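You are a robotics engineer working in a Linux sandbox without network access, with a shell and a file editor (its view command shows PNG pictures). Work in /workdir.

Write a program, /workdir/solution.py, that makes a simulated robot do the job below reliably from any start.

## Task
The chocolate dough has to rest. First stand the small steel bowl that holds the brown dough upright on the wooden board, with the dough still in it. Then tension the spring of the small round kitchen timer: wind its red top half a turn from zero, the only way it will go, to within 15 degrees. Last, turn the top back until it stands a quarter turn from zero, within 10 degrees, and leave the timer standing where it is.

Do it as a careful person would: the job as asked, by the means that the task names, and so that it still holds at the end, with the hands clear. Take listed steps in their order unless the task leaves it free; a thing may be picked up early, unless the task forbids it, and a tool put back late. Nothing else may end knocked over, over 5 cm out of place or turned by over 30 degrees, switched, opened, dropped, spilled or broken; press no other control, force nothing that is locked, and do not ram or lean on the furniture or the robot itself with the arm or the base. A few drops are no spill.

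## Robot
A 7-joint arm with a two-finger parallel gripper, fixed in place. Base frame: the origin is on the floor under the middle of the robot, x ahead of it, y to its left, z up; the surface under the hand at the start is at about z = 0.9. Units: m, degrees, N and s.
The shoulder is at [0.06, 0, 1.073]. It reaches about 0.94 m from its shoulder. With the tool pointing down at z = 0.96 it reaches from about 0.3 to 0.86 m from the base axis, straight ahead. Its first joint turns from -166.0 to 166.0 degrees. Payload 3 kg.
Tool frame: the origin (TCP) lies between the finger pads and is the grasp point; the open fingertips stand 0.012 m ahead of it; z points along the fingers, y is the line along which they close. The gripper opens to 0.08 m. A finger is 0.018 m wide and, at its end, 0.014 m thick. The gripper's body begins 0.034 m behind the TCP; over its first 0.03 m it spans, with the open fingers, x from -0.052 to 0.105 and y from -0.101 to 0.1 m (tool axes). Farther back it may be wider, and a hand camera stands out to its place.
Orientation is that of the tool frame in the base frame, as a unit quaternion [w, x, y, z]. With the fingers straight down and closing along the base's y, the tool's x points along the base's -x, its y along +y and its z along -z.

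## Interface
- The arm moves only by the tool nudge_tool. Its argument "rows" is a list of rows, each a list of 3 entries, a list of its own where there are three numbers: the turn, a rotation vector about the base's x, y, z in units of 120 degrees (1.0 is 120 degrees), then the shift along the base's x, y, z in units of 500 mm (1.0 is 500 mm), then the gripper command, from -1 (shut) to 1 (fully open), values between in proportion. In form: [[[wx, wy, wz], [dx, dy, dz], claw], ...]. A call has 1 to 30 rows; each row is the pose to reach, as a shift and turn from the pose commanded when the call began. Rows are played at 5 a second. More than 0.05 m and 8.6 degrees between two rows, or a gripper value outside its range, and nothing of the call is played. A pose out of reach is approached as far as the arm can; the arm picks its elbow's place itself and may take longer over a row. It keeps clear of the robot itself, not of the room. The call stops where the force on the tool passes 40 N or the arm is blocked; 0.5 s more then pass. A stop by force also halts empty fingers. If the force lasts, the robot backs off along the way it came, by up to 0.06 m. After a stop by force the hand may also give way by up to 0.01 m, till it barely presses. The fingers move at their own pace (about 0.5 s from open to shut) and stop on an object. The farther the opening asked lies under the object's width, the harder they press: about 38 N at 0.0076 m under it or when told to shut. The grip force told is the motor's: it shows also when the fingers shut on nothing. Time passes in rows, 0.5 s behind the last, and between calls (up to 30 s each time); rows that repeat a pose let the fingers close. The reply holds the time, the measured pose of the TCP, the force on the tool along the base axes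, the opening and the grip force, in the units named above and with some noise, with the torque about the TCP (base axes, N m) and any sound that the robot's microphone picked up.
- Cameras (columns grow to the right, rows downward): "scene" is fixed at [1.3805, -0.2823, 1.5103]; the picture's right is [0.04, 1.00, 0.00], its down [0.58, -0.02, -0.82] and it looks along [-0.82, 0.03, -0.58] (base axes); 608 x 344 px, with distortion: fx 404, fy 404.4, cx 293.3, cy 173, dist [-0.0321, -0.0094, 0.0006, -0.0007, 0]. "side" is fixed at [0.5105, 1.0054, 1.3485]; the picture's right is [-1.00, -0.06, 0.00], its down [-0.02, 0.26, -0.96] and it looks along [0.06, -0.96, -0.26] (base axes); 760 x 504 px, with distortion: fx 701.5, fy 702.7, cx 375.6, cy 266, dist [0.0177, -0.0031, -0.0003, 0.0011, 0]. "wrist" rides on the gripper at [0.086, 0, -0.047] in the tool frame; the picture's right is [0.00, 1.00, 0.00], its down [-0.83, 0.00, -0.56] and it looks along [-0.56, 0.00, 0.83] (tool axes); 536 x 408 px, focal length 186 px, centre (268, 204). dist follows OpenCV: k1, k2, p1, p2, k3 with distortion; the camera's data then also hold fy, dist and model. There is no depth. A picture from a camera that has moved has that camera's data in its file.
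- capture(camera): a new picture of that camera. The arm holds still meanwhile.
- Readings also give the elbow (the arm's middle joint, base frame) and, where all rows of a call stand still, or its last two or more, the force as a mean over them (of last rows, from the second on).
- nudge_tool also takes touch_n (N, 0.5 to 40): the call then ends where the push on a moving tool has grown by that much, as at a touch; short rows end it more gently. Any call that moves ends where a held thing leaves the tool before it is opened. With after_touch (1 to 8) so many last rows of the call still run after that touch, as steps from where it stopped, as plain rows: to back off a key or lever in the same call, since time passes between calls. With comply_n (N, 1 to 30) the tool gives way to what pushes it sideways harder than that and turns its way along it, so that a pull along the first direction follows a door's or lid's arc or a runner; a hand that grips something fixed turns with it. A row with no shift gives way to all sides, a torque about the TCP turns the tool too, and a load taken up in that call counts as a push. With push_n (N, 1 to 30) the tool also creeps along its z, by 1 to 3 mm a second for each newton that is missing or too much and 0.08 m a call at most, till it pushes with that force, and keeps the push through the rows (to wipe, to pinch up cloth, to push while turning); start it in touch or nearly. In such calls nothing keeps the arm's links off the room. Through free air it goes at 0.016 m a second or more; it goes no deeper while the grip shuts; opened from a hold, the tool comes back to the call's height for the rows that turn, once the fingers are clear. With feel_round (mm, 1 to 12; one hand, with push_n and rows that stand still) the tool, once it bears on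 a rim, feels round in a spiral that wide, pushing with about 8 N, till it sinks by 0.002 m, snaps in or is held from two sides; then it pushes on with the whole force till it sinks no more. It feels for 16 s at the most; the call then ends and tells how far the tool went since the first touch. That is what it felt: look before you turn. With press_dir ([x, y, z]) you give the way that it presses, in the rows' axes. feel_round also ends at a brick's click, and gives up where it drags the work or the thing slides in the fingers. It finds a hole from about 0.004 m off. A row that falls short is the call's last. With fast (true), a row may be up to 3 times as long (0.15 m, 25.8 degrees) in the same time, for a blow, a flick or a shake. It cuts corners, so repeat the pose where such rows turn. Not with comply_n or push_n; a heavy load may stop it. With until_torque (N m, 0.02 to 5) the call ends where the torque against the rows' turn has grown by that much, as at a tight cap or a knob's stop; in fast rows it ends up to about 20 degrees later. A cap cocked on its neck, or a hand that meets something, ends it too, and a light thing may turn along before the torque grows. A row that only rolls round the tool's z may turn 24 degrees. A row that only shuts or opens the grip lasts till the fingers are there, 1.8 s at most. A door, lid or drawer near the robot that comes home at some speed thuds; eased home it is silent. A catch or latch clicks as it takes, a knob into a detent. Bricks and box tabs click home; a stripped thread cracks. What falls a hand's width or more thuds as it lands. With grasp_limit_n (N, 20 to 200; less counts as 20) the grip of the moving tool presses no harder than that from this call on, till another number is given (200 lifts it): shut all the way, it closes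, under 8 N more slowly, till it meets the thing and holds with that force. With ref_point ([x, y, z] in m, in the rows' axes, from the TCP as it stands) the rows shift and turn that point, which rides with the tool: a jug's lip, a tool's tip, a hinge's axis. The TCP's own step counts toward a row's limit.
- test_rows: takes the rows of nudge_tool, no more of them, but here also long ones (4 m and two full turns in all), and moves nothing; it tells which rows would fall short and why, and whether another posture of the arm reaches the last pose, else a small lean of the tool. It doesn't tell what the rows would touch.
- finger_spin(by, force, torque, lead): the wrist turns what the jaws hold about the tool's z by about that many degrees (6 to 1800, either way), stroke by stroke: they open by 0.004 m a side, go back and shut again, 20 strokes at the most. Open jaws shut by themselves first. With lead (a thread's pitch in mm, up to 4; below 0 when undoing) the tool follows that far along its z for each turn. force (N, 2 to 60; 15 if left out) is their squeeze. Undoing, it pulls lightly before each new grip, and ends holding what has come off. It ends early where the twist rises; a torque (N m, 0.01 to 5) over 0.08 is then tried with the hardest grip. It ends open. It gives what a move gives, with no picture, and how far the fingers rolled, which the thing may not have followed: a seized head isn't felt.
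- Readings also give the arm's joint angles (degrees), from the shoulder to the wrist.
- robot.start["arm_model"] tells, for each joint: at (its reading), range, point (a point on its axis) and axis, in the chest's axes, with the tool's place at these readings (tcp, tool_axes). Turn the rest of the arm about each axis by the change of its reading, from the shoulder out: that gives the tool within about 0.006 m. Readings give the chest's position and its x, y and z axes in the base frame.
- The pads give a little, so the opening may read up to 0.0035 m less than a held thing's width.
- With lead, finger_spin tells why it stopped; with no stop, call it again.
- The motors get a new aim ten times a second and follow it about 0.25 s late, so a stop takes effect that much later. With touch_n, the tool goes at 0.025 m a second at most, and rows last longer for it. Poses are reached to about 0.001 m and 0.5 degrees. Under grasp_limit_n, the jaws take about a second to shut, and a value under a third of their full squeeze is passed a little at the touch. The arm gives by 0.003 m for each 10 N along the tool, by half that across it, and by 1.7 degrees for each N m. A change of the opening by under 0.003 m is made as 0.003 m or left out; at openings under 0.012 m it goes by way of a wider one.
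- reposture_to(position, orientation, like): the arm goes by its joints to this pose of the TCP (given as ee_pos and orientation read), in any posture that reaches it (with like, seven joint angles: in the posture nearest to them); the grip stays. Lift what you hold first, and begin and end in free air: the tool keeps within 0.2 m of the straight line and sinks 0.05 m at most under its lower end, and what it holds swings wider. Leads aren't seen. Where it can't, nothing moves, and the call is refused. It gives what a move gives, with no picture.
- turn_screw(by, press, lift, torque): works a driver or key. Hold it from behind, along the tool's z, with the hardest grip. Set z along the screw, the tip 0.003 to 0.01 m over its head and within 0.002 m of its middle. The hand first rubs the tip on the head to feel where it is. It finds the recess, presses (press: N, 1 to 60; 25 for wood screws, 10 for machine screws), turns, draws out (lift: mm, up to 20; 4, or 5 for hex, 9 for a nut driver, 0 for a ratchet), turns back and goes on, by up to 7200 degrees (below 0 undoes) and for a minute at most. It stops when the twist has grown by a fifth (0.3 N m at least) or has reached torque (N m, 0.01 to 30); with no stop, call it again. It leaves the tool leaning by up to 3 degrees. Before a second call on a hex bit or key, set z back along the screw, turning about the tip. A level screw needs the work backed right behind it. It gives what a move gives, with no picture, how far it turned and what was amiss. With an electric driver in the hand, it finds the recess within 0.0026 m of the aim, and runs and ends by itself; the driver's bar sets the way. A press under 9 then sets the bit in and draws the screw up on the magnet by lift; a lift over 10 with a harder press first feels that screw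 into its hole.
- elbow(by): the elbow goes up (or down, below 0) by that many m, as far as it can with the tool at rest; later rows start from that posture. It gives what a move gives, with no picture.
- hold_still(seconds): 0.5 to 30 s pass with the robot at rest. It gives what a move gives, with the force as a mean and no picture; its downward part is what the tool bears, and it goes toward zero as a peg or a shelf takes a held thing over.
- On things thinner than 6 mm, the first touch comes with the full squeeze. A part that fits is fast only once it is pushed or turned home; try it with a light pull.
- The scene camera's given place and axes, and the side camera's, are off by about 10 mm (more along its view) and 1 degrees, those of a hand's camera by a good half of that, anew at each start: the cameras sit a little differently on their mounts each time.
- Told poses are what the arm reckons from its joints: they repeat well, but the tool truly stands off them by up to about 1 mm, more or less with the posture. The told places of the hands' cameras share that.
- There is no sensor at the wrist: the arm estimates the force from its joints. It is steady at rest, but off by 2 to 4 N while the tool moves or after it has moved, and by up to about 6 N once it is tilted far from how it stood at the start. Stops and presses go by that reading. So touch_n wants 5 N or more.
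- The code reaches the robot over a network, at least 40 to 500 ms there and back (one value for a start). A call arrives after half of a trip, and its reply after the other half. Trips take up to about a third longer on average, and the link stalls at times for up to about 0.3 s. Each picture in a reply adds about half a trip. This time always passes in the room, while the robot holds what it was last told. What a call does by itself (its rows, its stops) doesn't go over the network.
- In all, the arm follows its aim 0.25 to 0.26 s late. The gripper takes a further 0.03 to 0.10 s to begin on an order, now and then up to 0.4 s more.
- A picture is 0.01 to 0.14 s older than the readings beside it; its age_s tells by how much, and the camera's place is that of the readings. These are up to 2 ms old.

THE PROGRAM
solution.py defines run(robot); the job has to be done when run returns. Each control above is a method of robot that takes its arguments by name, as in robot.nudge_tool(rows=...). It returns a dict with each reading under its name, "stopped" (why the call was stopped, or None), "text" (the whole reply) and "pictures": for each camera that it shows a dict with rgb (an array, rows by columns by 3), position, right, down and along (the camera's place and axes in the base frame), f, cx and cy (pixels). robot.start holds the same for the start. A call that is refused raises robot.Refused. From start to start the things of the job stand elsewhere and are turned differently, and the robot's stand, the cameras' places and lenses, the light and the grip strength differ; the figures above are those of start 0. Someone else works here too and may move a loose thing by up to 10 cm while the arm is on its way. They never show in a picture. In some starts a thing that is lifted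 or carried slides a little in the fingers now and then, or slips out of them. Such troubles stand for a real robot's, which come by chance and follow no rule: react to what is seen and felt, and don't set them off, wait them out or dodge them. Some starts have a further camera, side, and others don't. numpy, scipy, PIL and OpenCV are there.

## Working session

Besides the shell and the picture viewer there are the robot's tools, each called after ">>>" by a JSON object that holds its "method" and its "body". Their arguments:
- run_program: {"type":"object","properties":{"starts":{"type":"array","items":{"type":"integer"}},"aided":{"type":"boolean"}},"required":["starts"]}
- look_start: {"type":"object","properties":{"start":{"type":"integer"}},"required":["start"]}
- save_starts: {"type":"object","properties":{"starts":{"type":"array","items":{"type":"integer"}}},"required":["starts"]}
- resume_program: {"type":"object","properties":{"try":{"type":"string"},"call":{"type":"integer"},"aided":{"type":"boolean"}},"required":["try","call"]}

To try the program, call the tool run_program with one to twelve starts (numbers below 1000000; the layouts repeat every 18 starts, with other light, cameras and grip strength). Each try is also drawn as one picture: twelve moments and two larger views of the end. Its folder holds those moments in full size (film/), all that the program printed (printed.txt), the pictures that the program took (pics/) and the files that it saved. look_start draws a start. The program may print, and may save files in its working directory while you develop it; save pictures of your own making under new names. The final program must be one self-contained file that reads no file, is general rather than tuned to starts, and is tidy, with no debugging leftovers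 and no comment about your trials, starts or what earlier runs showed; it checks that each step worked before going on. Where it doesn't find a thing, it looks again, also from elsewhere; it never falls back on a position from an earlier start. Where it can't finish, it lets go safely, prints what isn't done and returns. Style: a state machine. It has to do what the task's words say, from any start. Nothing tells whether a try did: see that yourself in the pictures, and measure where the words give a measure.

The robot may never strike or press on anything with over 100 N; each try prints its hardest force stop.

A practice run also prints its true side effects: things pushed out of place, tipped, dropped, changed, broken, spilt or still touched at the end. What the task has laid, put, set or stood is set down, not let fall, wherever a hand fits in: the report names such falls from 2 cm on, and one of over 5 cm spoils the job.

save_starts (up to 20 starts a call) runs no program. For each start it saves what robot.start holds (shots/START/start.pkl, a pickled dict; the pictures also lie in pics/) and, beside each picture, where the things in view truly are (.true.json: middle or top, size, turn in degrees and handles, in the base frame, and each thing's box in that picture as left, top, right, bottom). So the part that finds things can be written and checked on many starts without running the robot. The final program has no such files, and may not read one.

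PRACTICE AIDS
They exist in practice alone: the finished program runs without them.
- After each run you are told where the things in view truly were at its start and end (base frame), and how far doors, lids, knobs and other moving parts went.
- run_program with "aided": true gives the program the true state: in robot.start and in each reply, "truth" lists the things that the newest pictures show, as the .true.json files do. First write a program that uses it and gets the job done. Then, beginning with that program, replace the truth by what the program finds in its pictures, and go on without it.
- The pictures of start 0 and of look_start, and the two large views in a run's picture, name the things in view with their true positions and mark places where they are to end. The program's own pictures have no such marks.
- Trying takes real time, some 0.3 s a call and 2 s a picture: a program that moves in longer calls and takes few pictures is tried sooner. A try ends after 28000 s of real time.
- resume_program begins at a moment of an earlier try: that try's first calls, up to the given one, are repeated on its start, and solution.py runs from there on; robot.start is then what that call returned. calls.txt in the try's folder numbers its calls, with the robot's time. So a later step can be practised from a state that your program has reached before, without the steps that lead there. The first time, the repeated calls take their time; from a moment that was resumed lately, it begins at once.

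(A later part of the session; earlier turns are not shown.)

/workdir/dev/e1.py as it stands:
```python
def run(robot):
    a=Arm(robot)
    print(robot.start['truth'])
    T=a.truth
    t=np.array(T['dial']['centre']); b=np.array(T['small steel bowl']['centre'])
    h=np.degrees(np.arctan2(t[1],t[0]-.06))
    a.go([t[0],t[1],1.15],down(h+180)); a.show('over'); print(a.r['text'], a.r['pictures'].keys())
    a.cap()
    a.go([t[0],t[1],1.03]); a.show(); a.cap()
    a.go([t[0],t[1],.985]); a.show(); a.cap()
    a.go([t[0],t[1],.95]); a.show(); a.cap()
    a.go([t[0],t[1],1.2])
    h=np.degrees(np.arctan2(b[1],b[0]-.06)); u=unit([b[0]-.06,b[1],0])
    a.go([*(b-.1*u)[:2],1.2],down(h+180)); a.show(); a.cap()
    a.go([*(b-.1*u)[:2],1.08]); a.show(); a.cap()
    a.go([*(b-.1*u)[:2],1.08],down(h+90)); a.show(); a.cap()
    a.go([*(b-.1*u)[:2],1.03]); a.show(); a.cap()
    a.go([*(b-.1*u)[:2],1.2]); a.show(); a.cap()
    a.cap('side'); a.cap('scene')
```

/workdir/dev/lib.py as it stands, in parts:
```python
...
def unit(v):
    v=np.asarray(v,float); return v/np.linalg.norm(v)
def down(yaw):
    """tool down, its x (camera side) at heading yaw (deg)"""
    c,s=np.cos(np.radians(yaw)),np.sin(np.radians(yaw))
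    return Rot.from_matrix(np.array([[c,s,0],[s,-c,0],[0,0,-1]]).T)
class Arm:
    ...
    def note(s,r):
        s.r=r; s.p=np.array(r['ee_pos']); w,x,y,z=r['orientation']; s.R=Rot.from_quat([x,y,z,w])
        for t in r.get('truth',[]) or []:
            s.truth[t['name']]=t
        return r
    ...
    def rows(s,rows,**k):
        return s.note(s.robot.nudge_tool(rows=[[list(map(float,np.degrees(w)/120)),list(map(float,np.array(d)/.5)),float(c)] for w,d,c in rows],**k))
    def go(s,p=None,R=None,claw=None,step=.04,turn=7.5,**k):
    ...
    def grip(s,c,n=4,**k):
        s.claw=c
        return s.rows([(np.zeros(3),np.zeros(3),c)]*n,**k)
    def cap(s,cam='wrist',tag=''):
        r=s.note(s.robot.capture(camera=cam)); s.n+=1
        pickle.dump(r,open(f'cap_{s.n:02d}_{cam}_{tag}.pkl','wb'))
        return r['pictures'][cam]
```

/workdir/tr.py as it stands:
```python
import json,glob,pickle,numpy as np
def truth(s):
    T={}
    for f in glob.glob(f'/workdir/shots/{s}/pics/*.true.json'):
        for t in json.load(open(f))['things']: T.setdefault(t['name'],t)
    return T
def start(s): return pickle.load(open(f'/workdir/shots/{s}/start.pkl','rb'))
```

>>> {"method": "run_program", "body": {"starts": [2], "aided": true}}

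```text
start 2: the program crashed; ended at 2 s after 2 calls; force stops 0; side effects: none; picture: runs/002_start2/film.png
truly, at the start (base frame, m): small steel bowl middle [0.868, -0.061, 0.959], turned -90.0 degrees; wooden pastry board middle [0.47, 0.032, 0.908], turned 0.0 degrees; dial middle [0.481, -0.212, 0.948], turned to 0.0 degrees (shut 0.0, open 355.0); kitchen timer middle [0.481, -0.212, 0.917], turned 110.0 degrees; medium steel bowl middle [0.671, -0.282, 0.952], turned -90.0 degrees; vanilla batter middle [0.673, -0.286, 0.916]; teaspoon middle [0.575, 0.276, 0.907], turned -96.0 degrees; chocolate dough middle [0.864, -0.057, 0.94]
truly, at the end (base frame, m): small steel bowl middle [0.868, -0.061, 0.959], turned -90.0 degrees; wooden pastry board middle [0.47, 0.032, 0.908], turned 0.0 degrees; dial middle [0.481, -0.212, 0.948], turned to 0.0 degrees (shut 0.0, open 355.0); kitchen timer middle [0.481, -0.212, 0.917], turned 110.0 degrees; medium steel bowl middle [0.671, -0.282, 0.952], turned -90.0 degrees; vanilla batter middle [0.673, -0.286, 0.916]
truly, parts that move: dial turns from 0 (shut) to 355 (open) degrees: 0 at the start, 0 to 0 on the way, 0 at the end
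59], 'size': [0.201, 0.201, 0.089], 'yaw': -90.0, 'tilt': 0, 'foot_top_z': [0.914, 1.003]}, {'name': 'wooden pastry board', 'centre': [0.47, 0.032, 0.908], 'size': [0.24, 0.34, 0.016], 'yaw': 0.0, 'tilt': 0, 'foot_top_z': [0.9, 0.916]}, {'name': 'dial', 'centre': [0.481, -0.212, 0.948], 'moves': 'turns', 'axis': [0.0, 0.0, -1.0], 'pivot': [0.481, -0.212, 0.939], 'now': 0.0, 'shut_open': [0.0, 355.0]}, {'name': 'kitchen timer', 'centre': [0.481, -0.212, 0.917], 'size': [0.062, 0.062, 0.034], 'yaw': 110.0, 'tilt': 0, 'foot_top_z': [0.9, 0.934]}, {'name': 'medium steel bowl', 'centre': [0.671, -0.282, 0.952], 'size': [0.238, 0.238, 0.103], 'yaw': -90.0, 'tilt': 0, 'foot_top_z': [0.9, 1.004]}, {'name': 'vanilla batter', 'centre': [0.673, -0.286, 0.916], 'corners': [[0.751, -0.275, 0.918], [0.663, -0.203, 0.917], [0.592, -0.274, 0.917], [0.672, -0.367, 0.923]], 'top_z': 0.93}, {'name': 'teaspoon', 'centre': [0.575, 0.276, 0.907], 'size': [0.14, 0.029, 0.014], 'yaw': -96.0, 'tilt': 0, 'foot_top_z': [0.9, 0.914], 'handles': [[0.577, 0.296, 0.907]]}, {'name': 'chocolate dough', 'centre': [0.864, -0.057, 0.94], 'corners': [[0.916, -0.093, 0.951], [0.899, -0.014, 0.938], [0.806, -0.029, 0.937], [0.831, -0.11, 0.929]], 'top_z': 0.97}]
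over t 1.6 p [0.4814, -0.2122, 1.1497] F [-0.2, -0.2, -0.3] M [0.05, 0.01, 0.04] op 0.08 ff 0.1 J [-18.9, -15.9, -7.1, 124.1, -1.9, 71.7, 1.7] stop None ["joints allow a turn about the tool's z of: [120.0, -220.0]"]
t: 1.6
ee_pos: [0.4814, -0.2122, 1.1497]
orientation: [-0.001, 0.233, 0.973, 0.001]
contact_force: [-0.2, -0.2, -0.3]
moment: [0.05, 0.01, 0.04]
opening: 0.08
finger_force: 0.1
joint angles: [-18.9, -15.9, -7.1, 124.1, -1.9, 71.7, 1.7]
elbow: [0.049, -0.0069, 1.3991]
joints allow a turn about the tool's z of: [120.0, -220.0]
chest position: [-0.0, 0.0001, 1.0729]
chest axes: [[1.0, -0.0001, 0.0], [0.0001, 1.0, 0.0], [0.0, 0.0, 1.0]] dict_keys([])
Traceback (most recent call last):
  File "solution.py", line 47, in run
    a.cap()
    ~~~~~^^
  File "solution.py", line 37, in cap
    r=s.note(s.robot.capture(camera=cam)); s.n+=1
  File "solution.py", line 14, in note
    s.r=r; s.p=np.array(r['ee_pos']); w,x,y,z=r['orientation']; s.R=Rot.from_quat([x,y,z,w])
                        ~^^^^^^^^^^
KeyError: 'ee_pos'
```

```bash
cd /workdir; python3 - <<'E'
s=open('dev/lib.py').read()
s=s.replace("""r=s.note(s.robot.capture(camera=cam)); s.n+=1
""","""r=s.robot.capture(camera=cam); s.n+=1
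        for t in r.get('truth',[]) or []: s.truth[t['name']]=t
        r=dict(r); r['arm']=s.r
""")
open('dev/lib.py','w').write(s)
E
sed -i "s/    print(robot.start\['truth'\])//; s/; print(a.r\['text'\], a.r\['pictures'\].keys())//" dev/e1.py; cat dev/lib.py dev/e1.py > solution.py
```

```text
(no output)
```

>>> {"method": "run_program", "body": {"starts": [2], "aided": true}}

```text
start 2: the program ran to its end; ended at 22 s after 21 calls; force stops 0; side effects: none; picture: runs/003_start2/film.png
truly, at the start (base frame, m): small steel bowl middle [0.868, -0.061, 0.959], turned -90.0 degrees; wooden pastry board middle [0.47, 0.032, 0.908], turned 0.0 degrees; dial middle [0.481, -0.212, 0.948], turned to 0.0 degrees (shut 0.0, open 355.0); kitchen timer middle [0.481, -0.212, 0.917], turned 110.0 degrees; medium steel bowl middle [0.671, -0.282, 0.952], turned -90.0 degrees; vanilla batter middle [0.673, -0.286, 0.916]; teaspoon middle [0.575, 0.276, 0.907], turned -96.0 degrees; chocolate dough middle [0.864, -0.057, 0.94]
truly, at the end (base frame, m): small steel bowl middle [0.868, -0.061, 0.959], turned -90.0 degrees; wooden pastry board middle [0.47, 0.032, 0.908], turned 0.0 degrees; dial middle [0.481, -0.212, 0.948], turned to 0.0 degrees (shut 0.0, open 355.0); chocolate dough middle [0.864, -0.057, 0.94]; medium steel bowl middle [0.671, -0.282, 0.952], turned -90.0 degrees; glass cake plate middle [0.983, -0.103, 0.908], turned -90.0 degrees; vanilla batter middle [0.673, -0.286, 0.916]; hob plus key middle [0.764, 0.195, 0.903], slid to -0.0 (shut 0.0, open 0.002); large steel bowl middle [1.094, -0.133, 0.982], turned -90.0 degrees; hob minus key middle [0.764, 0.235, 0.903], slid to -0.0 (shut 0.0, open 0.002); kitchen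 timer middle [0.481, -0.212, 0.917], turned 110.0 degrees; small measuring cup middle [1.095, 0.118, 0.963], turned -78.0 degrees
truly, parts that move: dial turns from 0 (shut) to 355 (open) degrees: 0 at the start, 0 to 0 on the way, 0 at the end; hob plus key slides from 0 (shut) to 2 (open) mm: -0 at the start, -0 to -0 on the way, -0 at the end; hob minus key slides from 0 (shut) to 2 (open) mm: -0 at the start, -0 to -0 on the way, -0 at the end; right ring key slides from 0 (shut) to 2 (open) mm: -0 at the start, -0 to -0 on the way, -0 at the end
over t 1.6 p [0.481, -0.2121, 1.1492] F [-0.3, -0.2, 0.4] M [-0.06, -0.06, -0.01] op 0.08 ff 0.1 J [-18.9, -16.0, -7.1, 124.3, -2.0, 71.6, 1.7] stop None ["joints allow a turn about the tool's z of: [120.0, -220.0]"]
 t 3.4 p [0.4812, -0.2113, 1.0314] F [-0.2, -0.2, 0.2] M [-0.14, 0.07, -0.16] op 0.08 ff 0.0 J [-18.7, -10.4, -7.8, 136.5, -1.7, 53.8, 1.3] stop None ["joints allow a turn about the tool's z of: [120.0, -210.0]"]
 t 5.0 p [0.4801, -0.2122, 0.9848] F [-1.7, 0.3, 2.2] M [-0.01, -0.1, -0.08] op 0.08 ff 0.0 J [-18.6, -6.4, -8.2, 139.8, -1.2, 46.5, 0.8] stop None ["joints allow a turn about the tool's z of: [120.0, -210.0]"]
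 t 6.3 p [0.4817, -0.212, 0.95] F [-1.8, -1.3, 0.4] M [0.02, -0.1, -0.04] op 0.08 ff 0.0 J [-18.4, -2.3, -8.3, 141.3, -0.5, 41.1, 0.3] stop None ["joints allow a turn about the tool's z of: [110.0, -210.0]"]
 t 11.6 p [0.7685, -0.0532, 1.1994] F [-0.2, -0.7, 1.6] M [-0.07, 0.16, -0.04] op 0.08 ff 0.1 J [-5.6, 35.3, 2.4, 48.6, -1.5, 96.3, 0.5] stop None ["joints allow a turn about the tool's z of: [120.0, -220.0]"]
 t 13.5 p [0.7676, -0.0532, 1.0805] F [0.2, -0.5, 0.3] M [-0.15, 0.2, -0.11] op 0.08 ff 0.0 J [-6.0, 30.0, 2.3, 74.7, -1.2, 75.4, 0.7] stop None ["joints allow a turn about the tool's z of: [120.0, -220.0]"]
 t 17.0 p [0.7691, -0.0531, 1.0798] F [-1.6, -2.0, 0.7] M [0.02, -0.11, -0.02] op 0.08 ff 0.1 J [3.6, 30.5, -10.8, 74.6, 5.6, 75.2, 87.2] stop None ["joints allow a turn about the tool's z of: [30.0, -310.0]"]
 t 18.6 p [0.7678, -0.0545, 1.0301] F [-0.7, -0.7, 0.7] M [-0.2, 0.0, -0.11] op 0.08 ff 0.2 J [3.7, 31.5, -10.7, 80.3, 5.9, 68.5, 86.6] stop None ["joints allow a turn about the tool's z of: [40.0, -310.0]"]
 t 20.9 p [0.7683, -0.0528, 1.1995] F [-0.9, -1.1, 0.1] M [0.0, 0.03, -0.15] op 0.08 ff 0.1 J [1.6, 35.2, -10.9, 49.2, 6.3, 95.9, 87.5] stop None ["joints allow a turn about the tool's z of: [30.0, -310.0]"]
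```

```bash
cd /workdir; ls runs/003_start2 runs/003_start2/pics; cat runs/003_start2/calls.txt | head -5; cat > mont.py <<'E'
import sys
from PIL import Image, ImageDraw
def mont(files,out,cols=3,scale=1.0):
    ims=[Image.open(f).convert('RGB') for f in files]
    w=int(max(i.width for i in ims)*scale);h=int(max(i.height for i in ims)*scale)
    M=Image.new('RGB',(w*cols,h*((len(ims)+cols-1)//cols)))
    for k,i in enumerate(ims):
        i=i.resize((int(i.width*scale),int(i.height*scale)),Image.LANCZOS)
        ImageDraw.Draw(i).text((3,3),files[k][-42:],fill=(0,255,0))
        M.paste(i,(k%cols*w,k//cols*h))
    M.save(out)
if __name__=='__main__': mont(sys.argv[4:],sys.argv[1],int(sys.argv[2]),float(sys.argv[3]))
E
python3 mont.py /tmp/a.png 3 1 runs/003_start2/pics/*wrist.png
```

```text
runs/003_start2:
calls.txt
cap_01_wrist_.pkl
cap_02_wrist_.pkl
cap_03_wrist_.pkl
cap_04_wrist_.pkl
cap_05_wrist_.pkl
cap_06_wrist_.pkl
cap_07_wrist_.pkl
cap_08_wrist_.pkl
cap_09_wrist_.pkl
cap_10_side_.pkl
cap_11_scene_.pkl
film
film.png
pics
printed.txt
solution.py

runs/003_start2/pics:
000_scene.json
000_scene.png
000_side.json
000_side.png
000_wrist.json
000_wrist.png
002_wrist.json
002_wrist.png
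004_wrist.json
004_wrist.png
006_wrist.json
006_wrist.png
009_wrist.json
009_wrist.png
013_wrist.json
013_wrist.png
015_wrist.json
015_wrist.png
018_wrist.json
018_wrist.png
020_wrist.json
020_wrist.png
022_wrist.json
022_wrist.png
023_side.json
023_side.png
024_scene.json
024_scene.png
1 1.6 s nudge_tool
2 1.9 s capture
3 3.4 s nudge_tool
4 3.7 s capture
5 5.0 s nudge_tool
```

View /tmp/a.png

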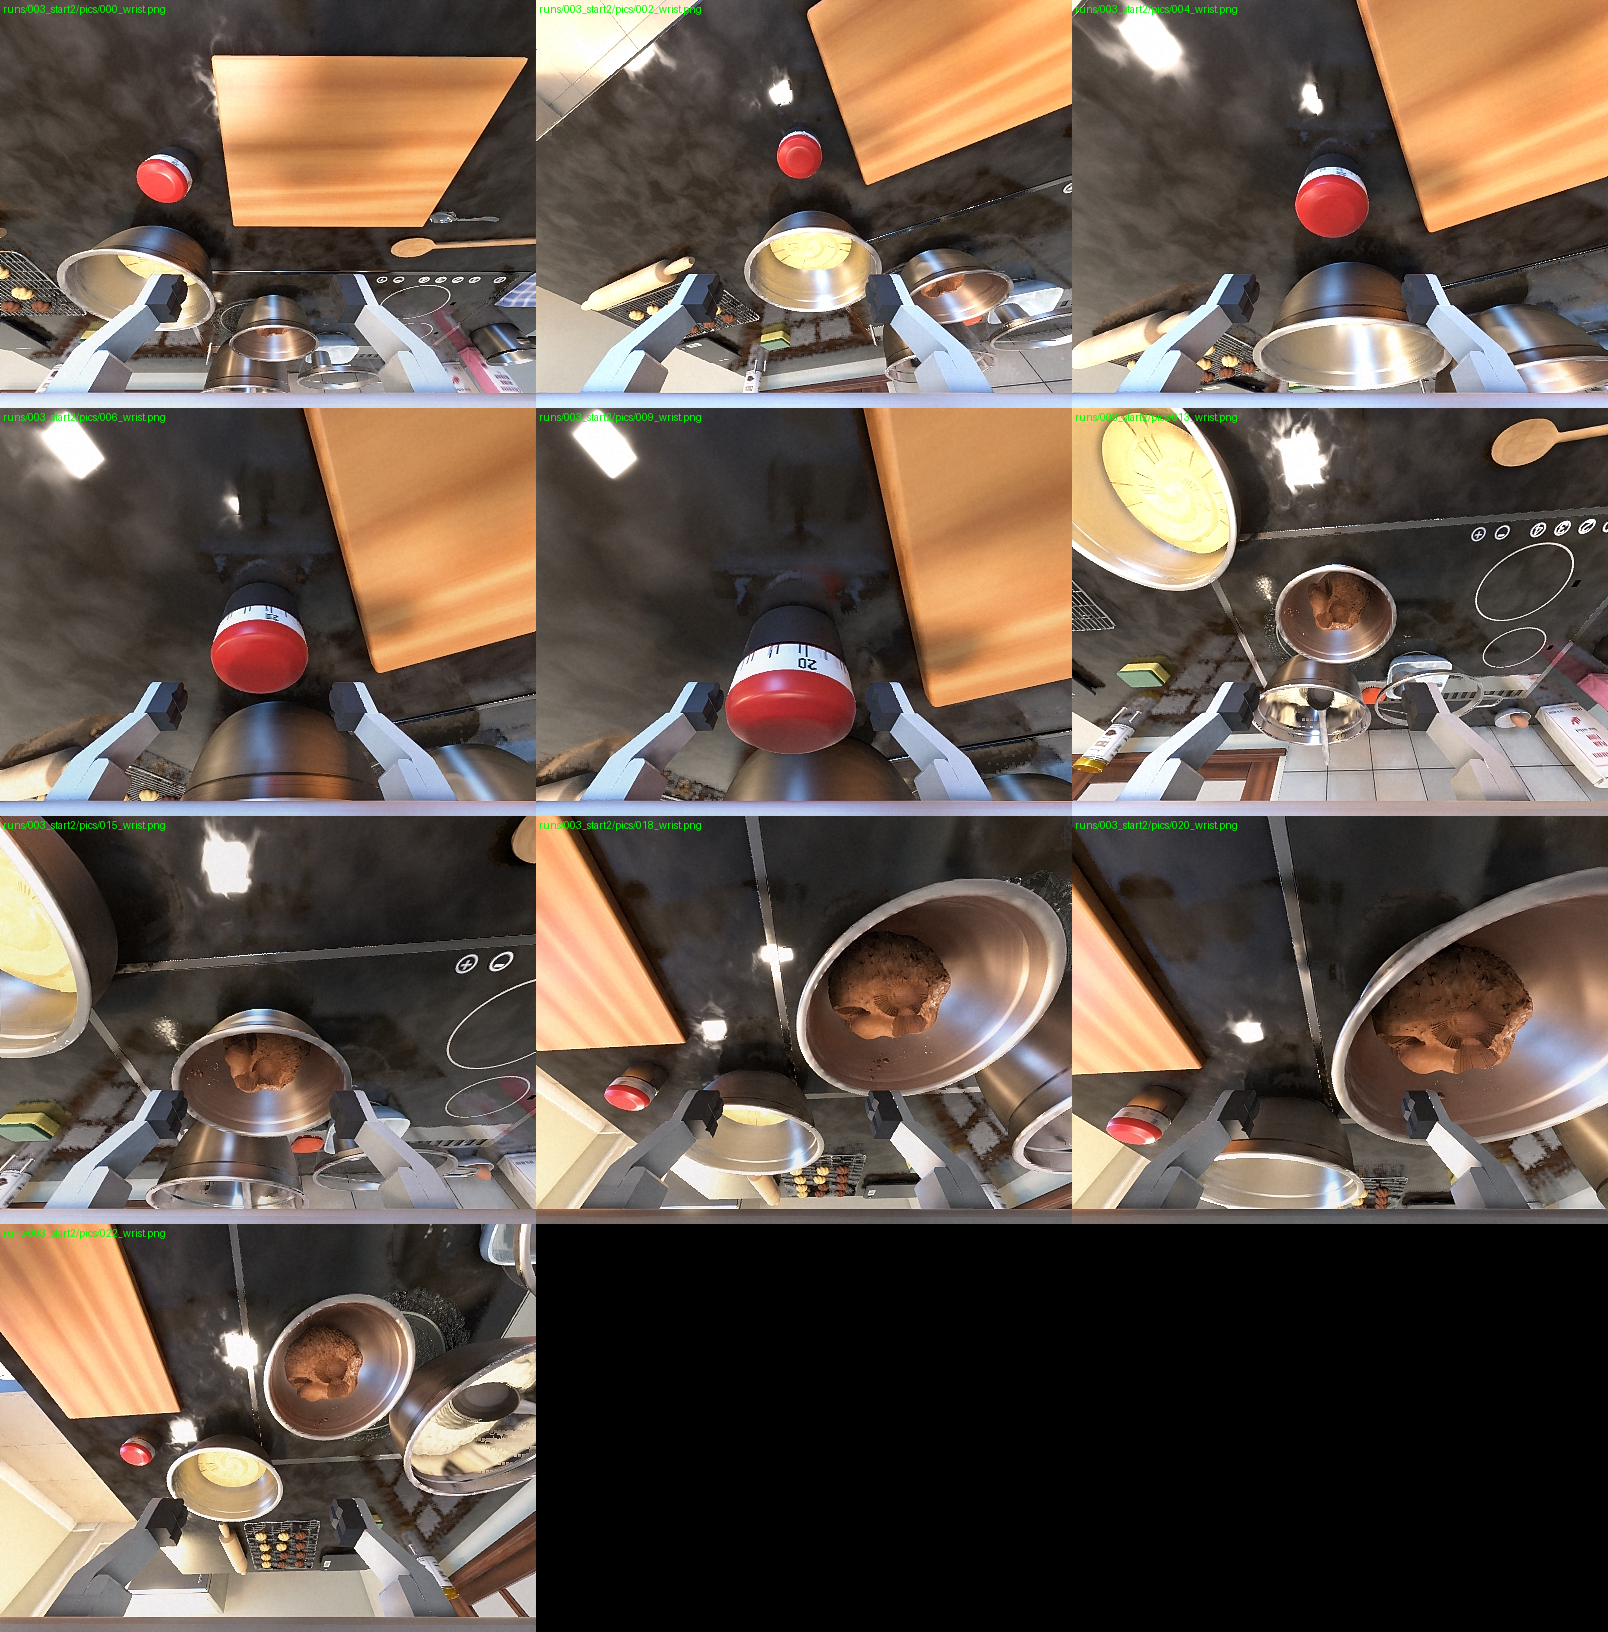

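```bash
cd /workdir; cat > dev/e2.py <<'E'
def run(robot):
    a=Arm(robot); T=a.truth
    def st(tag):
        a.cap(tag=tag); r=a.r
        print(tag,'t',r['t'],r['ee_pos'],'F',r['contact_force'],'M',r['moment'],'op',r['opening'],r['finger_force'],'J7',r['joint angles'][6],r['stopped'],'dial',T['dial']['now'],'base',T['kitchen timer']['yaw'],T['kitchen timer']['centre'],[l for l in r['text'].split('\n') if not l.startswith(('t:','ee_pos','orient','contact_f','moment','opening','finger_f','joint','elbow','chest'))])
    t=np.array(T['dial']['centre'])
    h=np.degrees(np.arctan2(t[1],t[0]-.06))+180+130
    a.go([t[0],t[1],1.1],down(h-130))
    a.go([t[0],t[1],1.0],down(h)); st('above')
    a.go([t[0],t[1],.952],down(h),step=.02); a.go([t[0],t[1],.952],down(h)); st('at')
    a.grip(-1); st('shut')
    for k in range(1,7):
        a.go([t[0],t[1],.952],down(h-30*k),turn=5); st(f'w{30*k}')
    a.grip(1); st('open')
    a.note(robot.hold_still(seconds=10)); st('wait')
    a.grip(-1); st('shut')
    for k in range(5,2,-1):
        a.go([t[0],t[1],.952],down(h-30*k),turn=5); st(f'b{30*k}')
    a.grip(1); st('open')
    a.go([t[0],t[1],1.03]); st('up')
    a.note(robot.hold_still(seconds=20)); st('wait')
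E
cat dev/lib.py dev/e2.py > solution.py
```

```text
(no output)
```

>>> {"method": "run_program", "body": {"starts": [0], "aided": true}}

```text
start 0: the program ran to its end; ended at 68 s after 38 calls; force stops 0; side effects: none; picture: runs/004_start0/film.png
truly, at the start (base frame, m): small steel bowl middle [0.918, -0.161, 0.959], turned -90.0 degrees; wooden pastry board middle [0.487, -0.092, 0.908], turned 80.0 degrees; dial middle [0.381, -0.5, 0.948], turned to 0.0 degrees (shut 0.0, open 355.0); medium steel bowl middle [0.721, -0.382, 0.952], turned -90.0 degrees; kitchen timer middle [0.381, -0.5, 0.917], turned -91.0 degrees; vanilla batter middle [0.723, -0.386, 0.916]; teaspoon middle [0.625, 0.17, 0.907], turned -96.0 degrees
truly, at the end (base frame, m): small steel bowl middle [0.918, -0.161, 0.959], turned -90.0 degrees; wooden pastry board middle [0.487, -0.092, 0.908], turned 80.0 degrees; dial middle [0.381, -0.5, 0.948], turned to 0.0 degrees (shut 0.0, open 355.0); kitchen timer middle [0.381, -0.5, 0.917], turned 180.0 degrees; medium steel bowl middle [0.721, -0.382, 0.952], turned -90.0 degrees; vanilla batter middle [0.723, -0.386, 0.916]
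truly, parts that move: dial turns from 0 (shut) to 355 (open) degrees: 0 at the start, 0 to 15.8 on the way, 0 at the end; right cupboard door turns from 0 (shut) to 108 (open) degrees: 0 at the start, 0 to 0 on the way, 0 at the end
l 0.0 base -91.0 [0.381, -0.5, 0.917] ['mean force: [-0.44, 2.03, -0.45]']
w30 t 12.8 [0.3814, -0.5002, 0.9514] F [-0.2, 1.4, -0.8] M [-0.01, 0.01, 0.0] op 0.0611 38.0 J7 -103.5 None dial 13.2 base -108.0 [0.382, -0.5, 0.917] []
w60 t 15.0 [0.3807, -0.4997, 0.9524] F [-0.7, 2.3, -0.4] M [-0.15, 0.16, 0.16] op 0.0611 37.1 J7 -74.3 None dial 13.3 base -138.0 [0.381, -0.5, 0.918] []
w90 t 17.0 [0.3806, -0.4995, 0.9521] F [0.0, 1.0, -0.1] M [-0.02, 0.33, -0.08] op 0.0611 38.0 J7 -45.5 None dial 14.0 base -168.0 [0.381, -0.5, 0.918] []
w120 t 19.1 [0.3813, -0.5002, 0.9514] F [1.2, 0.8, 0.6] M [0.08, 0.43, 0.1] op 0.0611 38.4 J7 -16.7 None dial 15.6 base 164.0 [0.382, -0.501, 0.917] []
w150 t 21.1 [0.381, -0.5003, 0.9521] F [-0.2, 0.3, -0.5] M [0.07, 0.24, 0.17] op 0.0611 37.5 J7 11.8 None dial 15.8 base 134.0 [0.381, -0.501, 0.918] []
w180 t 23.3 [0.3812, -0.5, 0.9526] F [-0.4, 0.2, -1.1] M [-0.1, 0.24, 0.19] op 0.0611 38.2 J7 40.5 None dial 15.6 base 104.0 [0.381, -0.5, 0.918] []
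open t 25.0 [0.3809, -0.5, 0.9524] F [-0.3, 0.8, -1.1] M [-0.17, 0.22, 0.2] op 0.0799 0.1 J7 40.4 None dial 15.4 base 104.0 [0.381, -0.5, 0.917] ['mean force: [-0.41, 0.76, -1.13]']
wait t 35.8 [0.3809, -0.5, 0.9524] F [-0.5, 0.8, -0.7] M [-0.17, 0.21, 0.19] op 0.0799 0.1 J7 40.4 None dial 14.4 base 104.0 [0.381, -0.5, 0.917] ['mean force: [-0.39, 0.79, -0.84]']
shut t 37.6 [0.3809, -0.5, 0.9524] F [-0.5, 0.8, -0.6] M [-0.19, 0.2, 0.22] op 0.0611 38.2 J7 40.4 None dial 14.2 base 104.0 [0.381, -0.5, 0.917] ['mean force: [-0.42, 0.77, -0.62]']
b150 t 39.5 [0.3812, -0.4999, 0.9524] F [-1.0, 0.4, -0.7] M [0.13, 0.06, 0.2] op 0.0611 37.5 J7 12.0 None dial -0.0 base 120.0 [0.381, -0.5, 0.917] []
b120 t 41.7 [0.3811, -0.5003, 0.9524] F [0.5, 1.4, -0.6] M [-0.06, 0.12, 0.13] op 0.0611 38.1 J7 -16.9 None dial 0.1 base 150.0 [0.381, -0.501, 0.917] []
b90 t 43.6 [0.3805, -0.4997, 0.9524] F [-0.3, 0.8, 2.9] M [0.09, 0.2, 0.01] op 0.0611 37.6 J7 -45.5 None dial 0.1 base 180.0 [0.381, -0.5, 0.917] []
open t 45.4 [0.3806, -0.5, 0.9513] F [-0.1, 0.7, -0.9] M [0.01, 0.18, 0.02] op 0.0799 0.1 J7 -45.6 None dial 0.0 base 180.0 [0.381, -0.5, 0.917] ['mean force: [-0.19, 0.56, -0.41]']
up t 46.6 [0.3817, -0.4996, 1.03] F [0.4, 0.7, -2.3] M [0.0, 0.15, 0.13] op 0.0799 0.0 J7 -42.8 None dial 0.0 base 180.0 [0.381, -0.5, 0.917] []
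wait t 67.3 [0.3816, -0.4999, 1.03] F [0.5, 0.6, -1.5] M [0.0, 0.17, 0.15] op 0.0799 0.0 J7 -42.9 None dial 0.0 base 180.0 [0.381, -0.5, 0.917] ['mean force: [0.53, 0.82, -1.55]']
```

```bash
cd /workdir; cat > dev/e2.py <<'E'
def run(robot):
    a=Arm(robot); T=a.truth
    def yaw(): 
        x=a.R.apply([1,0,0]); return np.degrees(np.arctan2(x[1],x[0]))
    def st(tag):
        a.cap(tag=tag); r=a.r
        print(tag,r['t'],r['ee_pos'],'F',r['contact_force'],'op',r['opening'],r['finger_force'],'yaw %.1f'%((h-yaw()+90)%360-90),r['stopped'],'dial',T['dial']['now'],'base',T['kitchen timer']['yaw'],T['kitchen timer']['centre'],[l for l in r['text'].split('\n') if not l.startswith(('t:','ee_pos','orient','contact_f','moment','opening','finger_f','joint','elbow','chest'))])
    t=np.array(T['dial']['centre'])
    h=np.degrees(np.arctan2(t[1],t[0]-.06))+180+130
    a.go([t[0],t[1],1.1],down(h-130))
    a.go([t[0],t[1],1.0],down(h))
    a.go([t[0],t[1],.952],down(h),step=.02); a.go([t[0],t[1],.952],down(h)); st('at')
    a.grip(-1); st('shut')
    a.grip(-1,push_n=15); st('push')
    def turn(by):
        n=int(np.ceil(abs(by)/6)); a.rows([(np.radians([0,0,-by*i/n]),np.zeros(3),-1) for i in range(1,n+1)],push_n=15)
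    for k in range(1,5):
        turn(45); st(f'w{45*k}')
    a.grip(1); st('open')
    a.go([t[0],t[1],.952])
    a.grip(-1); st('shut')
    a.grip(-1,push_n=15); st('push')
    for k in range(2):
        turn(-45); st(f'b{k}')
    a.grip(1); st('open')
    a.go([t[0],t[1],1.03]); st('up')
E
cat dev/lib.py dev/e2.py > solution.py
```

```text
(no output)
```

>>> {"method": "run_program", "body": {"starts": [0], "aided": true}}

```text
start 0: the program ran to its end; ended at 36 s after 32 calls; force stops 0; side effects: none; picture: runs/005_start0/film.png
truly, at the start (base frame, m): small steel bowl middle [0.918, -0.161, 0.959], turned -90.0 degrees; wooden pastry board middle [0.487, -0.092, 0.908], turned 80.0 degrees; dial middle [0.381, -0.5, 0.948], turned to 0.0 degrees (shut 0.0, open 355.0); medium steel bowl middle [0.721, -0.382, 0.952], turned -90.0 degrees; kitchen timer middle [0.381, -0.5, 0.917], turned -91.0 degrees; vanilla batter middle [0.723, -0.386, 0.916]; teaspoon middle [0.625, 0.17, 0.907], turned -96.0 degrees
truly, at the end (base frame, m): small steel bowl middle [0.918, -0.161, 0.959], turned -90.0 degrees; wooden pastry board middle [0.487, -0.092, 0.908], turned 80.0 degrees; dial middle [0.386, -0.5, 0.948], turned to 168.5 degrees (shut 0.0, open 355.0); kitchen timer middle [0.386, -0.5, 0.917], turned -12.0 degrees; medium steel bowl middle [0.721, -0.382, 0.952], turned -90.0 degrees; vanilla batter middle [0.723, -0.386, 0.916]
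truly, parts that move: dial turns from 0 (shut) to 355 (open) degrees: 0 at the start, 0 to 179.1 on the way, 168.5 at the end; right cupboard door turns from 0 (shut) to 108 (open) degrees: 0 at the start, 0 to 0 on the way, 0 at the end
at 8.6 [0.3815, -0.4997, 0.9514] F [-0.3, 2.2, -0.3] op 0.0799 0.1 yaw 0.3 None dial 0.0 base -91.0 [0.381, -0.5, 0.917] []
shut 10.4 [0.3806, -0.4996, 0.9514] F [-0.3, 2.6, -0.1] op 0.0611 38.2 yaw -0.2 None dial 0.0 base -91.0 [0.381, -0.5, 0.917] ['mean force: [-0.23, 2.63, -0.05]']
push 11.9 [0.3806, -0.4997, 0.9514] F [-2.9, 7.1, 15.4] op 0.0611 38.0 yaw -0.2 None dial 0.0 base -91.0 [0.381, -0.5, 0.917] ['mean force: [-2.76, 6.65, 13.61]']
w45 14.3 [0.3811, -0.5005, 0.9514] F [-2.9, 6.4, 14.8] op 0.0611 37.9 yaw 44.7 None dial 44.9 base -91.0 [0.381, -0.5, 0.917] []
w90 16.7 [0.3813, -0.501, 0.9514] F [-2.7, 4.3, 15.8] op 0.0611 38.1 yaw 90.1 None dial 90.2 base -91.0 [0.381, -0.501, 0.917] []
w135 19.0 [0.3814, -0.5014, 0.9514] F [-1.7, 2.7, 16.0] op 0.0611 38.3 yaw 134.7 None dial 134.2 base -92.0 [0.381, -0.501, 0.917] []
w180 21.4 [0.3812, -0.5016, 0.9514] F [-1.8, 1.0, 15.3] op 0.0611 38.0 yaw 179.7 None dial 179.1 base -92.0 [0.381, -0.501, 0.917] []
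open 23.4 [0.381, -0.5015, 0.9514] F [0.0, 1.0, -0.1] op 0.0799 0.1 yaw 179.7 None dial 178.8 base -92.0 [0.381, -0.501, 0.917] ['mean force: [-0.09, 0.97, -0.16]']
shut 26.0 [0.3803, -0.4983, 0.9437] F [-1.1, 0.4, -0.5] op 0.0614 37.4 yaw 179.7 None dial 178.6 base -92.0 [0.38, -0.501, 0.917] ['mean force: [-0.21, 0.68, -0.09]']
push 27.6 [0.3803, -0.4984, 0.9436] F [-3.1, 4.7, 14.2] op 0.0614 37.7 yaw 179.7 None dial 178.6 base -92.0 [0.38, -0.501, 0.917] ['mean force: [-3.22, 4.65, 13.42]']
b0 29.9 [0.3812, -0.5001, 0.9437] F [-3.7, 1.4, 14.7] op 0.0614 37.5 yaw 135.1 None dial 169.7 base -57.0 [0.383, -0.503, 0.917] []
b1 32.3 [0.3834, -0.4994, 0.9436] F [3.0, 2.5, 13.9] op 0.0614 37.6 yaw 90.1 None dial 169.0 base -12.0 [0.386, -0.5, 0.917] []
open 34.5 [0.3831, -0.4994, 0.9437] F [-0.9, 1.4, -1.0] op 0.0795 0.1 yaw 90.1 None dial 168.7 base -12.0 [0.386, -0.5, 0.917] ['mean force: [-1.03, 1.36, -0.98]']
up 35.9 [0.3787, -0.4988, 1.0215] F [-0.3, 0.5, -0.4] op 0.0795 0.0 yaw 89.9 None dial 168.5 base -12.0 [0.386, -0.5, 0.917] []
```

```bash
cd /workdir; python3 -c "
from tr import *
for s in range(18):
    T=truth(s); b=T['small steel bowl']; a=np.radians(b['yaw']); R=np.array([[np.cos(a),-np.sin(a)],[np.sin(a),np.cos(a)]])
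    c=np.array(b['centre'][:2]); m=c+R@[.221,-.197]; t=np.array(T['dial']['centre'][:2]); B=np.array(T['wooden pastry board']['centre'][:2])
    k=lambda p:np.round(R.T@(p-c),3)
    ang=lambda v:np.degrees(np.arctan2(v[1],v[0]))
    print(s,'timer',k(t),'board',k(B),T['wooden pastry board']['yaw']-b['yaw'],'robot',k(np.array([.06,0])),'t-m %.3f t-B %.3f B-m %.3f'%(np.linalg.norm(t-m),np.linalg.norm(t-B),np.linalg.norm(B-m)),'bowl bearing rel. radial %.0f'%((ang(m-t)-ang(t-[.06,0])+180)%360-180))
"
cat > dev/e3.py <<'E'
def run(robot):
    a=Arm(robot); T=a.truth
    def st(tag,cam='wrist'):
        a.cap(cam,tag=tag); r=a.r; B=T['small steel bowl']
        print(tag,r['t'],r['ee_pos'],'F',r['contact_force'],'M',r['moment'],'op',r['opening'],r['finger_force'],r['stopped'],'bowl',B['centre'],B['tilt'],B['foot_top_z'],[l for l in r['text'].split('\n') if not l.startswith(('t:','ee_pos','orient','contact_f','moment','opening','finger_f','joint','elbow','chest'))])
    b=np.array(T['small steel bowl']['centre']); B=np.array(T['wooden pastry board']['centre'])
    h=np.degrees(np.arctan2(b[1],b[0]-.06)); u=unit([b[0]-.06,b[1],0]); v=np.array([-u[1],u[0],0])
    tilt=TILT
    R=Rot.from_rotvec(-v*np.radians(tilt))*down(h+90)
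    z=R.apply([0,0,1]); print(z)
    g=np.array([*(b-.094*u)[:2],1.003])+z*DEPTH
    a.go(g-z*.15,down(h+180)); a.go(g-z*.06,R,claw=0.2); st('pre')
    a.go(g,R,step=.015); a.go(g,R); st('at'); st('at','side')
    a.grip(-1); st('shut'); st('shut','side')
    a.go(g+[0,0,.02],step=.005); st('l2')
    a.go(g+[0,0,.08],step=.01); st('l8'); st('l8','side')
    tgt=np.array([*(B-.094*u)[:2],g[2]+.08])
    a.go(tgt,step=.025); st('over'); st('over','side')
    a.go(tgt-[0,0,.05],step=.02)
    a.go(tgt-[0,0,.085],step=.005,touch_n=8); st('down')
    a.grip(0.2); st('open')
    a.go(a.p-z*.08); st('up')
E
(cat dev/lib.py; echo "TILT=15; DEPTH=.02"; cat dev/e3.py) > solution.py
```

```text
0 timer [ 0.339 -0.537] board [-0.069 -0.431] 170.0 robot [-0.161 -0.858] t-m 0.360 t-B 0.422 B-m 0.373 bowl bearing rel. radial 76
1 timer [ 0.192 -0.375] board [-0.093 -0.398] 90.0 robot [-0.101 -0.818] t-m 0.180 t-B 0.286 B-m 0.373 bowl bearing rel. radial 24
2 timer [ 0.151 -0.387] board [-0.093 -0.398] 90.0 robot [-0.061 -0.808] t-m 0.202 t-B 0.244 B-m 0.373 bowl bearing rel. radial 7
3 timer [ 0.276 -0.4  ] board [-0.123 -0.477] 85.0 robot [-0.068 -0.826] t-m 0.210 t-B 0.406 B-m 0.443 bowl bearing rel. radial 54
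4 timer [ 0.339 -0.385] board [-0.042 -0.342] 2.0 robot [-0.051 -0.818] t-m 0.222 t-B 0.383 B-m 0.300 bowl bearing rel. radial 74
5 timer [ 0.229 -0.453] board [-0.086 -0.361] 2.0 robot [-0.068 -0.826] t-m 0.256 t-B 0.328 B-m 0.348 bowl bearing rel. radial 40
6 timer [ 0.281 -0.405] board [-0.203 -0.467] 93.0 robot [-0.068 -0.826] t-m 0.217 t-B 0.488 B-m 0.503 bowl bearing rel. radial 56
7 timer [ 0.205 -0.512] board [-0.214 -0.472] 97.0 robot [-0.018 -0.826] t-m 0.315 t-B 0.421 B-m 0.515 bowl bearing rel. radial 33
8 timer [ 0.368 -0.519] board [-0.093 -0.398] 90.0 robot [-0.051 -0.868] t-m 0.354 t-B 0.477 B-m 0.373 bowl bearing rel. radial 75
9 timer [ 0.198 -0.494] board [-0.093 -0.399] 90.0 robot [-0.018 -0.826] t-m 0.297 t-B 0.306 B-m 0.374 bowl bearing rel. radial 29
10 timer [ 0.176 -0.375] board [-0.069 -0.375] 10.0 robot [-0.001 -0.868] t-m 0.184 t-B 0.245 B-m 0.340 bowl bearing rel. radial 6
11 timer [ 0.295 -0.479] board [-0.093 -0.399] 90.0 robot [-0.018 -0.826] t-m 0.291 t-B 0.396 B-m 0.374 bowl bearing rel. radial 57
12 timer [ 0.406 -0.287] board [-0.087 -0.454] -178.0 robot [-0.051 -0.868] t-m 0.206 t-B 0.521 B-m 0.401 bowl bearing rel. radial 102
13 timer [ 0.431 -0.518] board [-0.086 -0.459] -87.0 robot [-0.161 -0.858] t-m 0.384 t-B 0.520 B-m 0.404 bowl bearing rel. radial 93
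14 timer [ 0.39  -0.369] board [-0.042 -0.402] 0.0 robot [-0.001 -0.868] t-m 0.241 t-B 0.433 B-m 0.333 bowl bearing rel. radial 83
15 timer [ 0.173 -0.405] board [-0.093 -0.398] 90.0 robot [-0.101 -0.868] t-m 0.213 t-B 0.266 B-m 0.373 bowl bearing rel. radial 18
16 timer [ 0.263 -0.41 ] board [-0.093 -0.398] 90.0 robot [-0.051 -0.818] t-m 0.217 t-B 0.356 B-m 0.373 bowl bearing rel. radial 49
17 timer [ 0.149 -0.379] board [-0.093 -0.398] 90.0 robot [-0.051 -0.818] t-m 0.196 t-B 0.243 B-m 0.373 bowl bearing rel. radial 3
```

>>> {"method": "run_program", "body": {"starts": [0], "aided": true}}

```text
start 0: the program ran to its end; ended at 29 s after 25 calls; force stops 0; side effects: none; picture: runs/006_start0/film.png
truly, at the start (base frame, m): small steel bowl middle [0.918, -0.161, 0.959], turned -90.0 degrees; wooden pastry board middle [0.487, -0.092, 0.908], turned 80.0 degrees; dial middle [0.381, -0.5, 0.948], turned to 0.0 degrees (shut 0.0, open 355.0); medium steel bowl middle [0.721, -0.382, 0.952], turned -90.0 degrees; kitchen timer middle [0.381, -0.5, 0.917], turned -91.0 degrees; vanilla batter middle [0.723, -0.386, 0.916]; teaspoon middle [0.625, 0.17, 0.907], turned -96.0 degrees
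truly, at the end (base frame, m): small steel bowl middle [0.487, -0.095, 0.961], turned -92.0 degrees; wooden pastry board middle [0.487, -0.092, 0.908], turned 80.0 degrees; dial middle [0.381, -0.5, 0.948], turned to 0.0 degrees (shut 0.0, open 355.0); chocolate dough middle [0.48, -0.091, 0.942]; teaspoon middle [0.625, 0.17, 0.907], turned -96.0 degrees; wooden spoon middle [0.69, 0.22, 0.908], turned -86.0 degrees
truly, parts that move: dial turns from 0 (shut) to 355 (open) degrees: 0 at the start, 0 to 0 on the way, 0 at the end; hob plus key slides from 0 (shut) to 2 (open) mm: -0 at the start, -0 to -0 on the way, -0 at the end; hob minus key slides from 0 (shut) to 2 (open) mm: -0 at the start, -0 to -0 on the way, -0 at the end; right ring key slides from 0 (shut) to 2 (open) mm: -0 at the start, -0 to -0 on the way, -0 at the end; middle ring key slides from 0 (shut) to 2 (open) mm: -0 at the start, -0 to -0 on the way, -0 at the end
[ 0.25437933 -0.04773318 -0.96592583]
pre 5.8 [0.8152, -0.1428, 1.0408] F [-1.4, 0.8, -1.4] M [0.06, 0.08, 0.12] op 0.0481 0.2 None bowl [0.918, -0.161, 0.959] 0 [0.914, 1.003] []
at 8.1 [0.8306, -0.1444, 0.9826] F [-0.6, 1.6, -0.7] M [0.11, 0.02, -0.07] op 0.0481 0.0 None bowl [0.918, -0.161, 0.959] 0 [0.914, 1.003] []
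at 8.1 [0.8306, -0.1444, 0.9826] F [-0.6, 1.6, -0.7] M [0.11, 0.02, -0.07] op 0.0481 0.0 None bowl [0.918, -0.161, 0.959] 0 [0.914, 1.003] []
shut 11.0 [0.8309, -0.1443, 0.9833] F [-0.2, 2.2, -1.3] M [0.1, 0.7, -0.06] op 0.003 37.6 None bowl [0.919, -0.163, 0.965] 4 [0.912, 1.018] ['mean force: [-0.26, 2.45, -1.36]']
shut 11.0 [0.8309, -0.1443, 0.9833] F [-0.2, 2.2, -1.3] M [0.1, 0.7, -0.06] op 0.003 37.6 None bowl [0.919, -0.163, 0.965] 4 [0.912, 1.018] ['mean force: [-0.26, 2.45, -1.36]']
l2 13.7 [0.8303, -0.1441, 1.0036] F [0.8, 1.5, -7.7] M [0.08, 0.71, 0.03] op 0.003 38.2 None bowl [0.918, -0.163, 0.987] 5 [0.932, 1.041] []
l8 15.9 [0.8306, -0.1453, 1.0637] F [-0.2, 0.7, -8.0] M [0.13, 0.72, 0.1] op 0.003 37.8 None bowl [0.919, -0.164, 1.047] 5 [0.993, 1.102] []
l8 15.9 [0.8306, -0.1453, 1.0637] F [-0.2, 0.7, -8.0] M [0.13, 0.72, 0.1] op 0.003 37.8 None bowl [0.919, -0.164, 1.047] 5 [0.993, 1.102] []
over 20.5 [0.3952, -0.0745, 1.0627] F [-0.3, 1.6, -8.2] M [-0.03, 0.67, 0.08] op 0.003 37.7 None bowl [0.483, -0.093, 1.046] 5 [0.991, 1.101] []
over 20.5 [0.3952, -0.0745, 1.0627] F [-0.3, 1.6, -8.2] M [-0.03, 0.67, 0.08] op 0.003 37.7 None bowl [0.483, -0.094, 1.047] 5 [0.992, 1.102] []
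down 24.2 [0.3941, -0.0748, 0.9802] F [-0.6, 2.6, -3.2] M [-0.15, 0.7, 0.18] op 0.003 38.0 None bowl [0.482, -0.094, 0.965] 6 [0.908, 1.022] []
open 27.2 [0.3933, -0.0749, 0.9803] F [-0.3, 1.4, -1.4] M [-0.06, 0.15, 0.13] op 0.0477 0.1 None bowl [0.487, -0.095, 0.961] 0 [0.916, 1.005] ['mean force: [0.15, 1.57, -2.05]']
up 28.5 [0.3735, -0.0709, 1.0557] F [-0.2, 2.1, -1.9] M [-0.08, 0.08, 0.09] op 0.0477 0.1 None bowl [0.487, -0.095, 0.961] 0 [0.916, 1.005] []
```

```bash
cd /workdir; ls runs/006_start0/pics/*.png | tr '\n' ' '; python3 mont.py /tmp/a.png 3 0.9 $(ls runs/006_start0/pics/*wrist.png | tail -n +2); python3 - <<'E'
from PIL import Image
import glob
f=sorted(glob.glob('/workdir/runs/006_start0/pics/*side.png'))[1:]
M=Image.new('RGB',(1500,1000))
for k,x in enumerate(f):
    b=(100,120,400,320) if k<3 else (280,130,580,330)
    M.paste(Image.open(x).crop((b[0],b[1]+15,b[2],b[3]+15)).resize((750,500),Image.LANCZOS),(k%2*750,k//2*500))
M.save('/tmp/b.png')
E
```

```text
runs/006_start0/pics/000_scene.png runs/006_start0/pics/000_side.png runs/006_start0/pics/000_wrist.png runs/006_start0/pics/004_wrist.png runs/006_start0/pics/007_wrist.png runs/006_start0/pics/008_side.png runs/006_start0/pics/011_wrist.png runs/006_start0/pics/012_side.png runs/006_start0/pics/014_wrist.png runs/006_start0/pics/016_wrist.png runs/006_start0/pics/017_side.png runs/006_start0/pics/020_wrist.png runs/006_start0/pics/021_side.png runs/006_start0/pics/025_wrist.png runs/006_start0/pics/028_wrist.png runs/006_start0/pics/030_wrist.png 
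```

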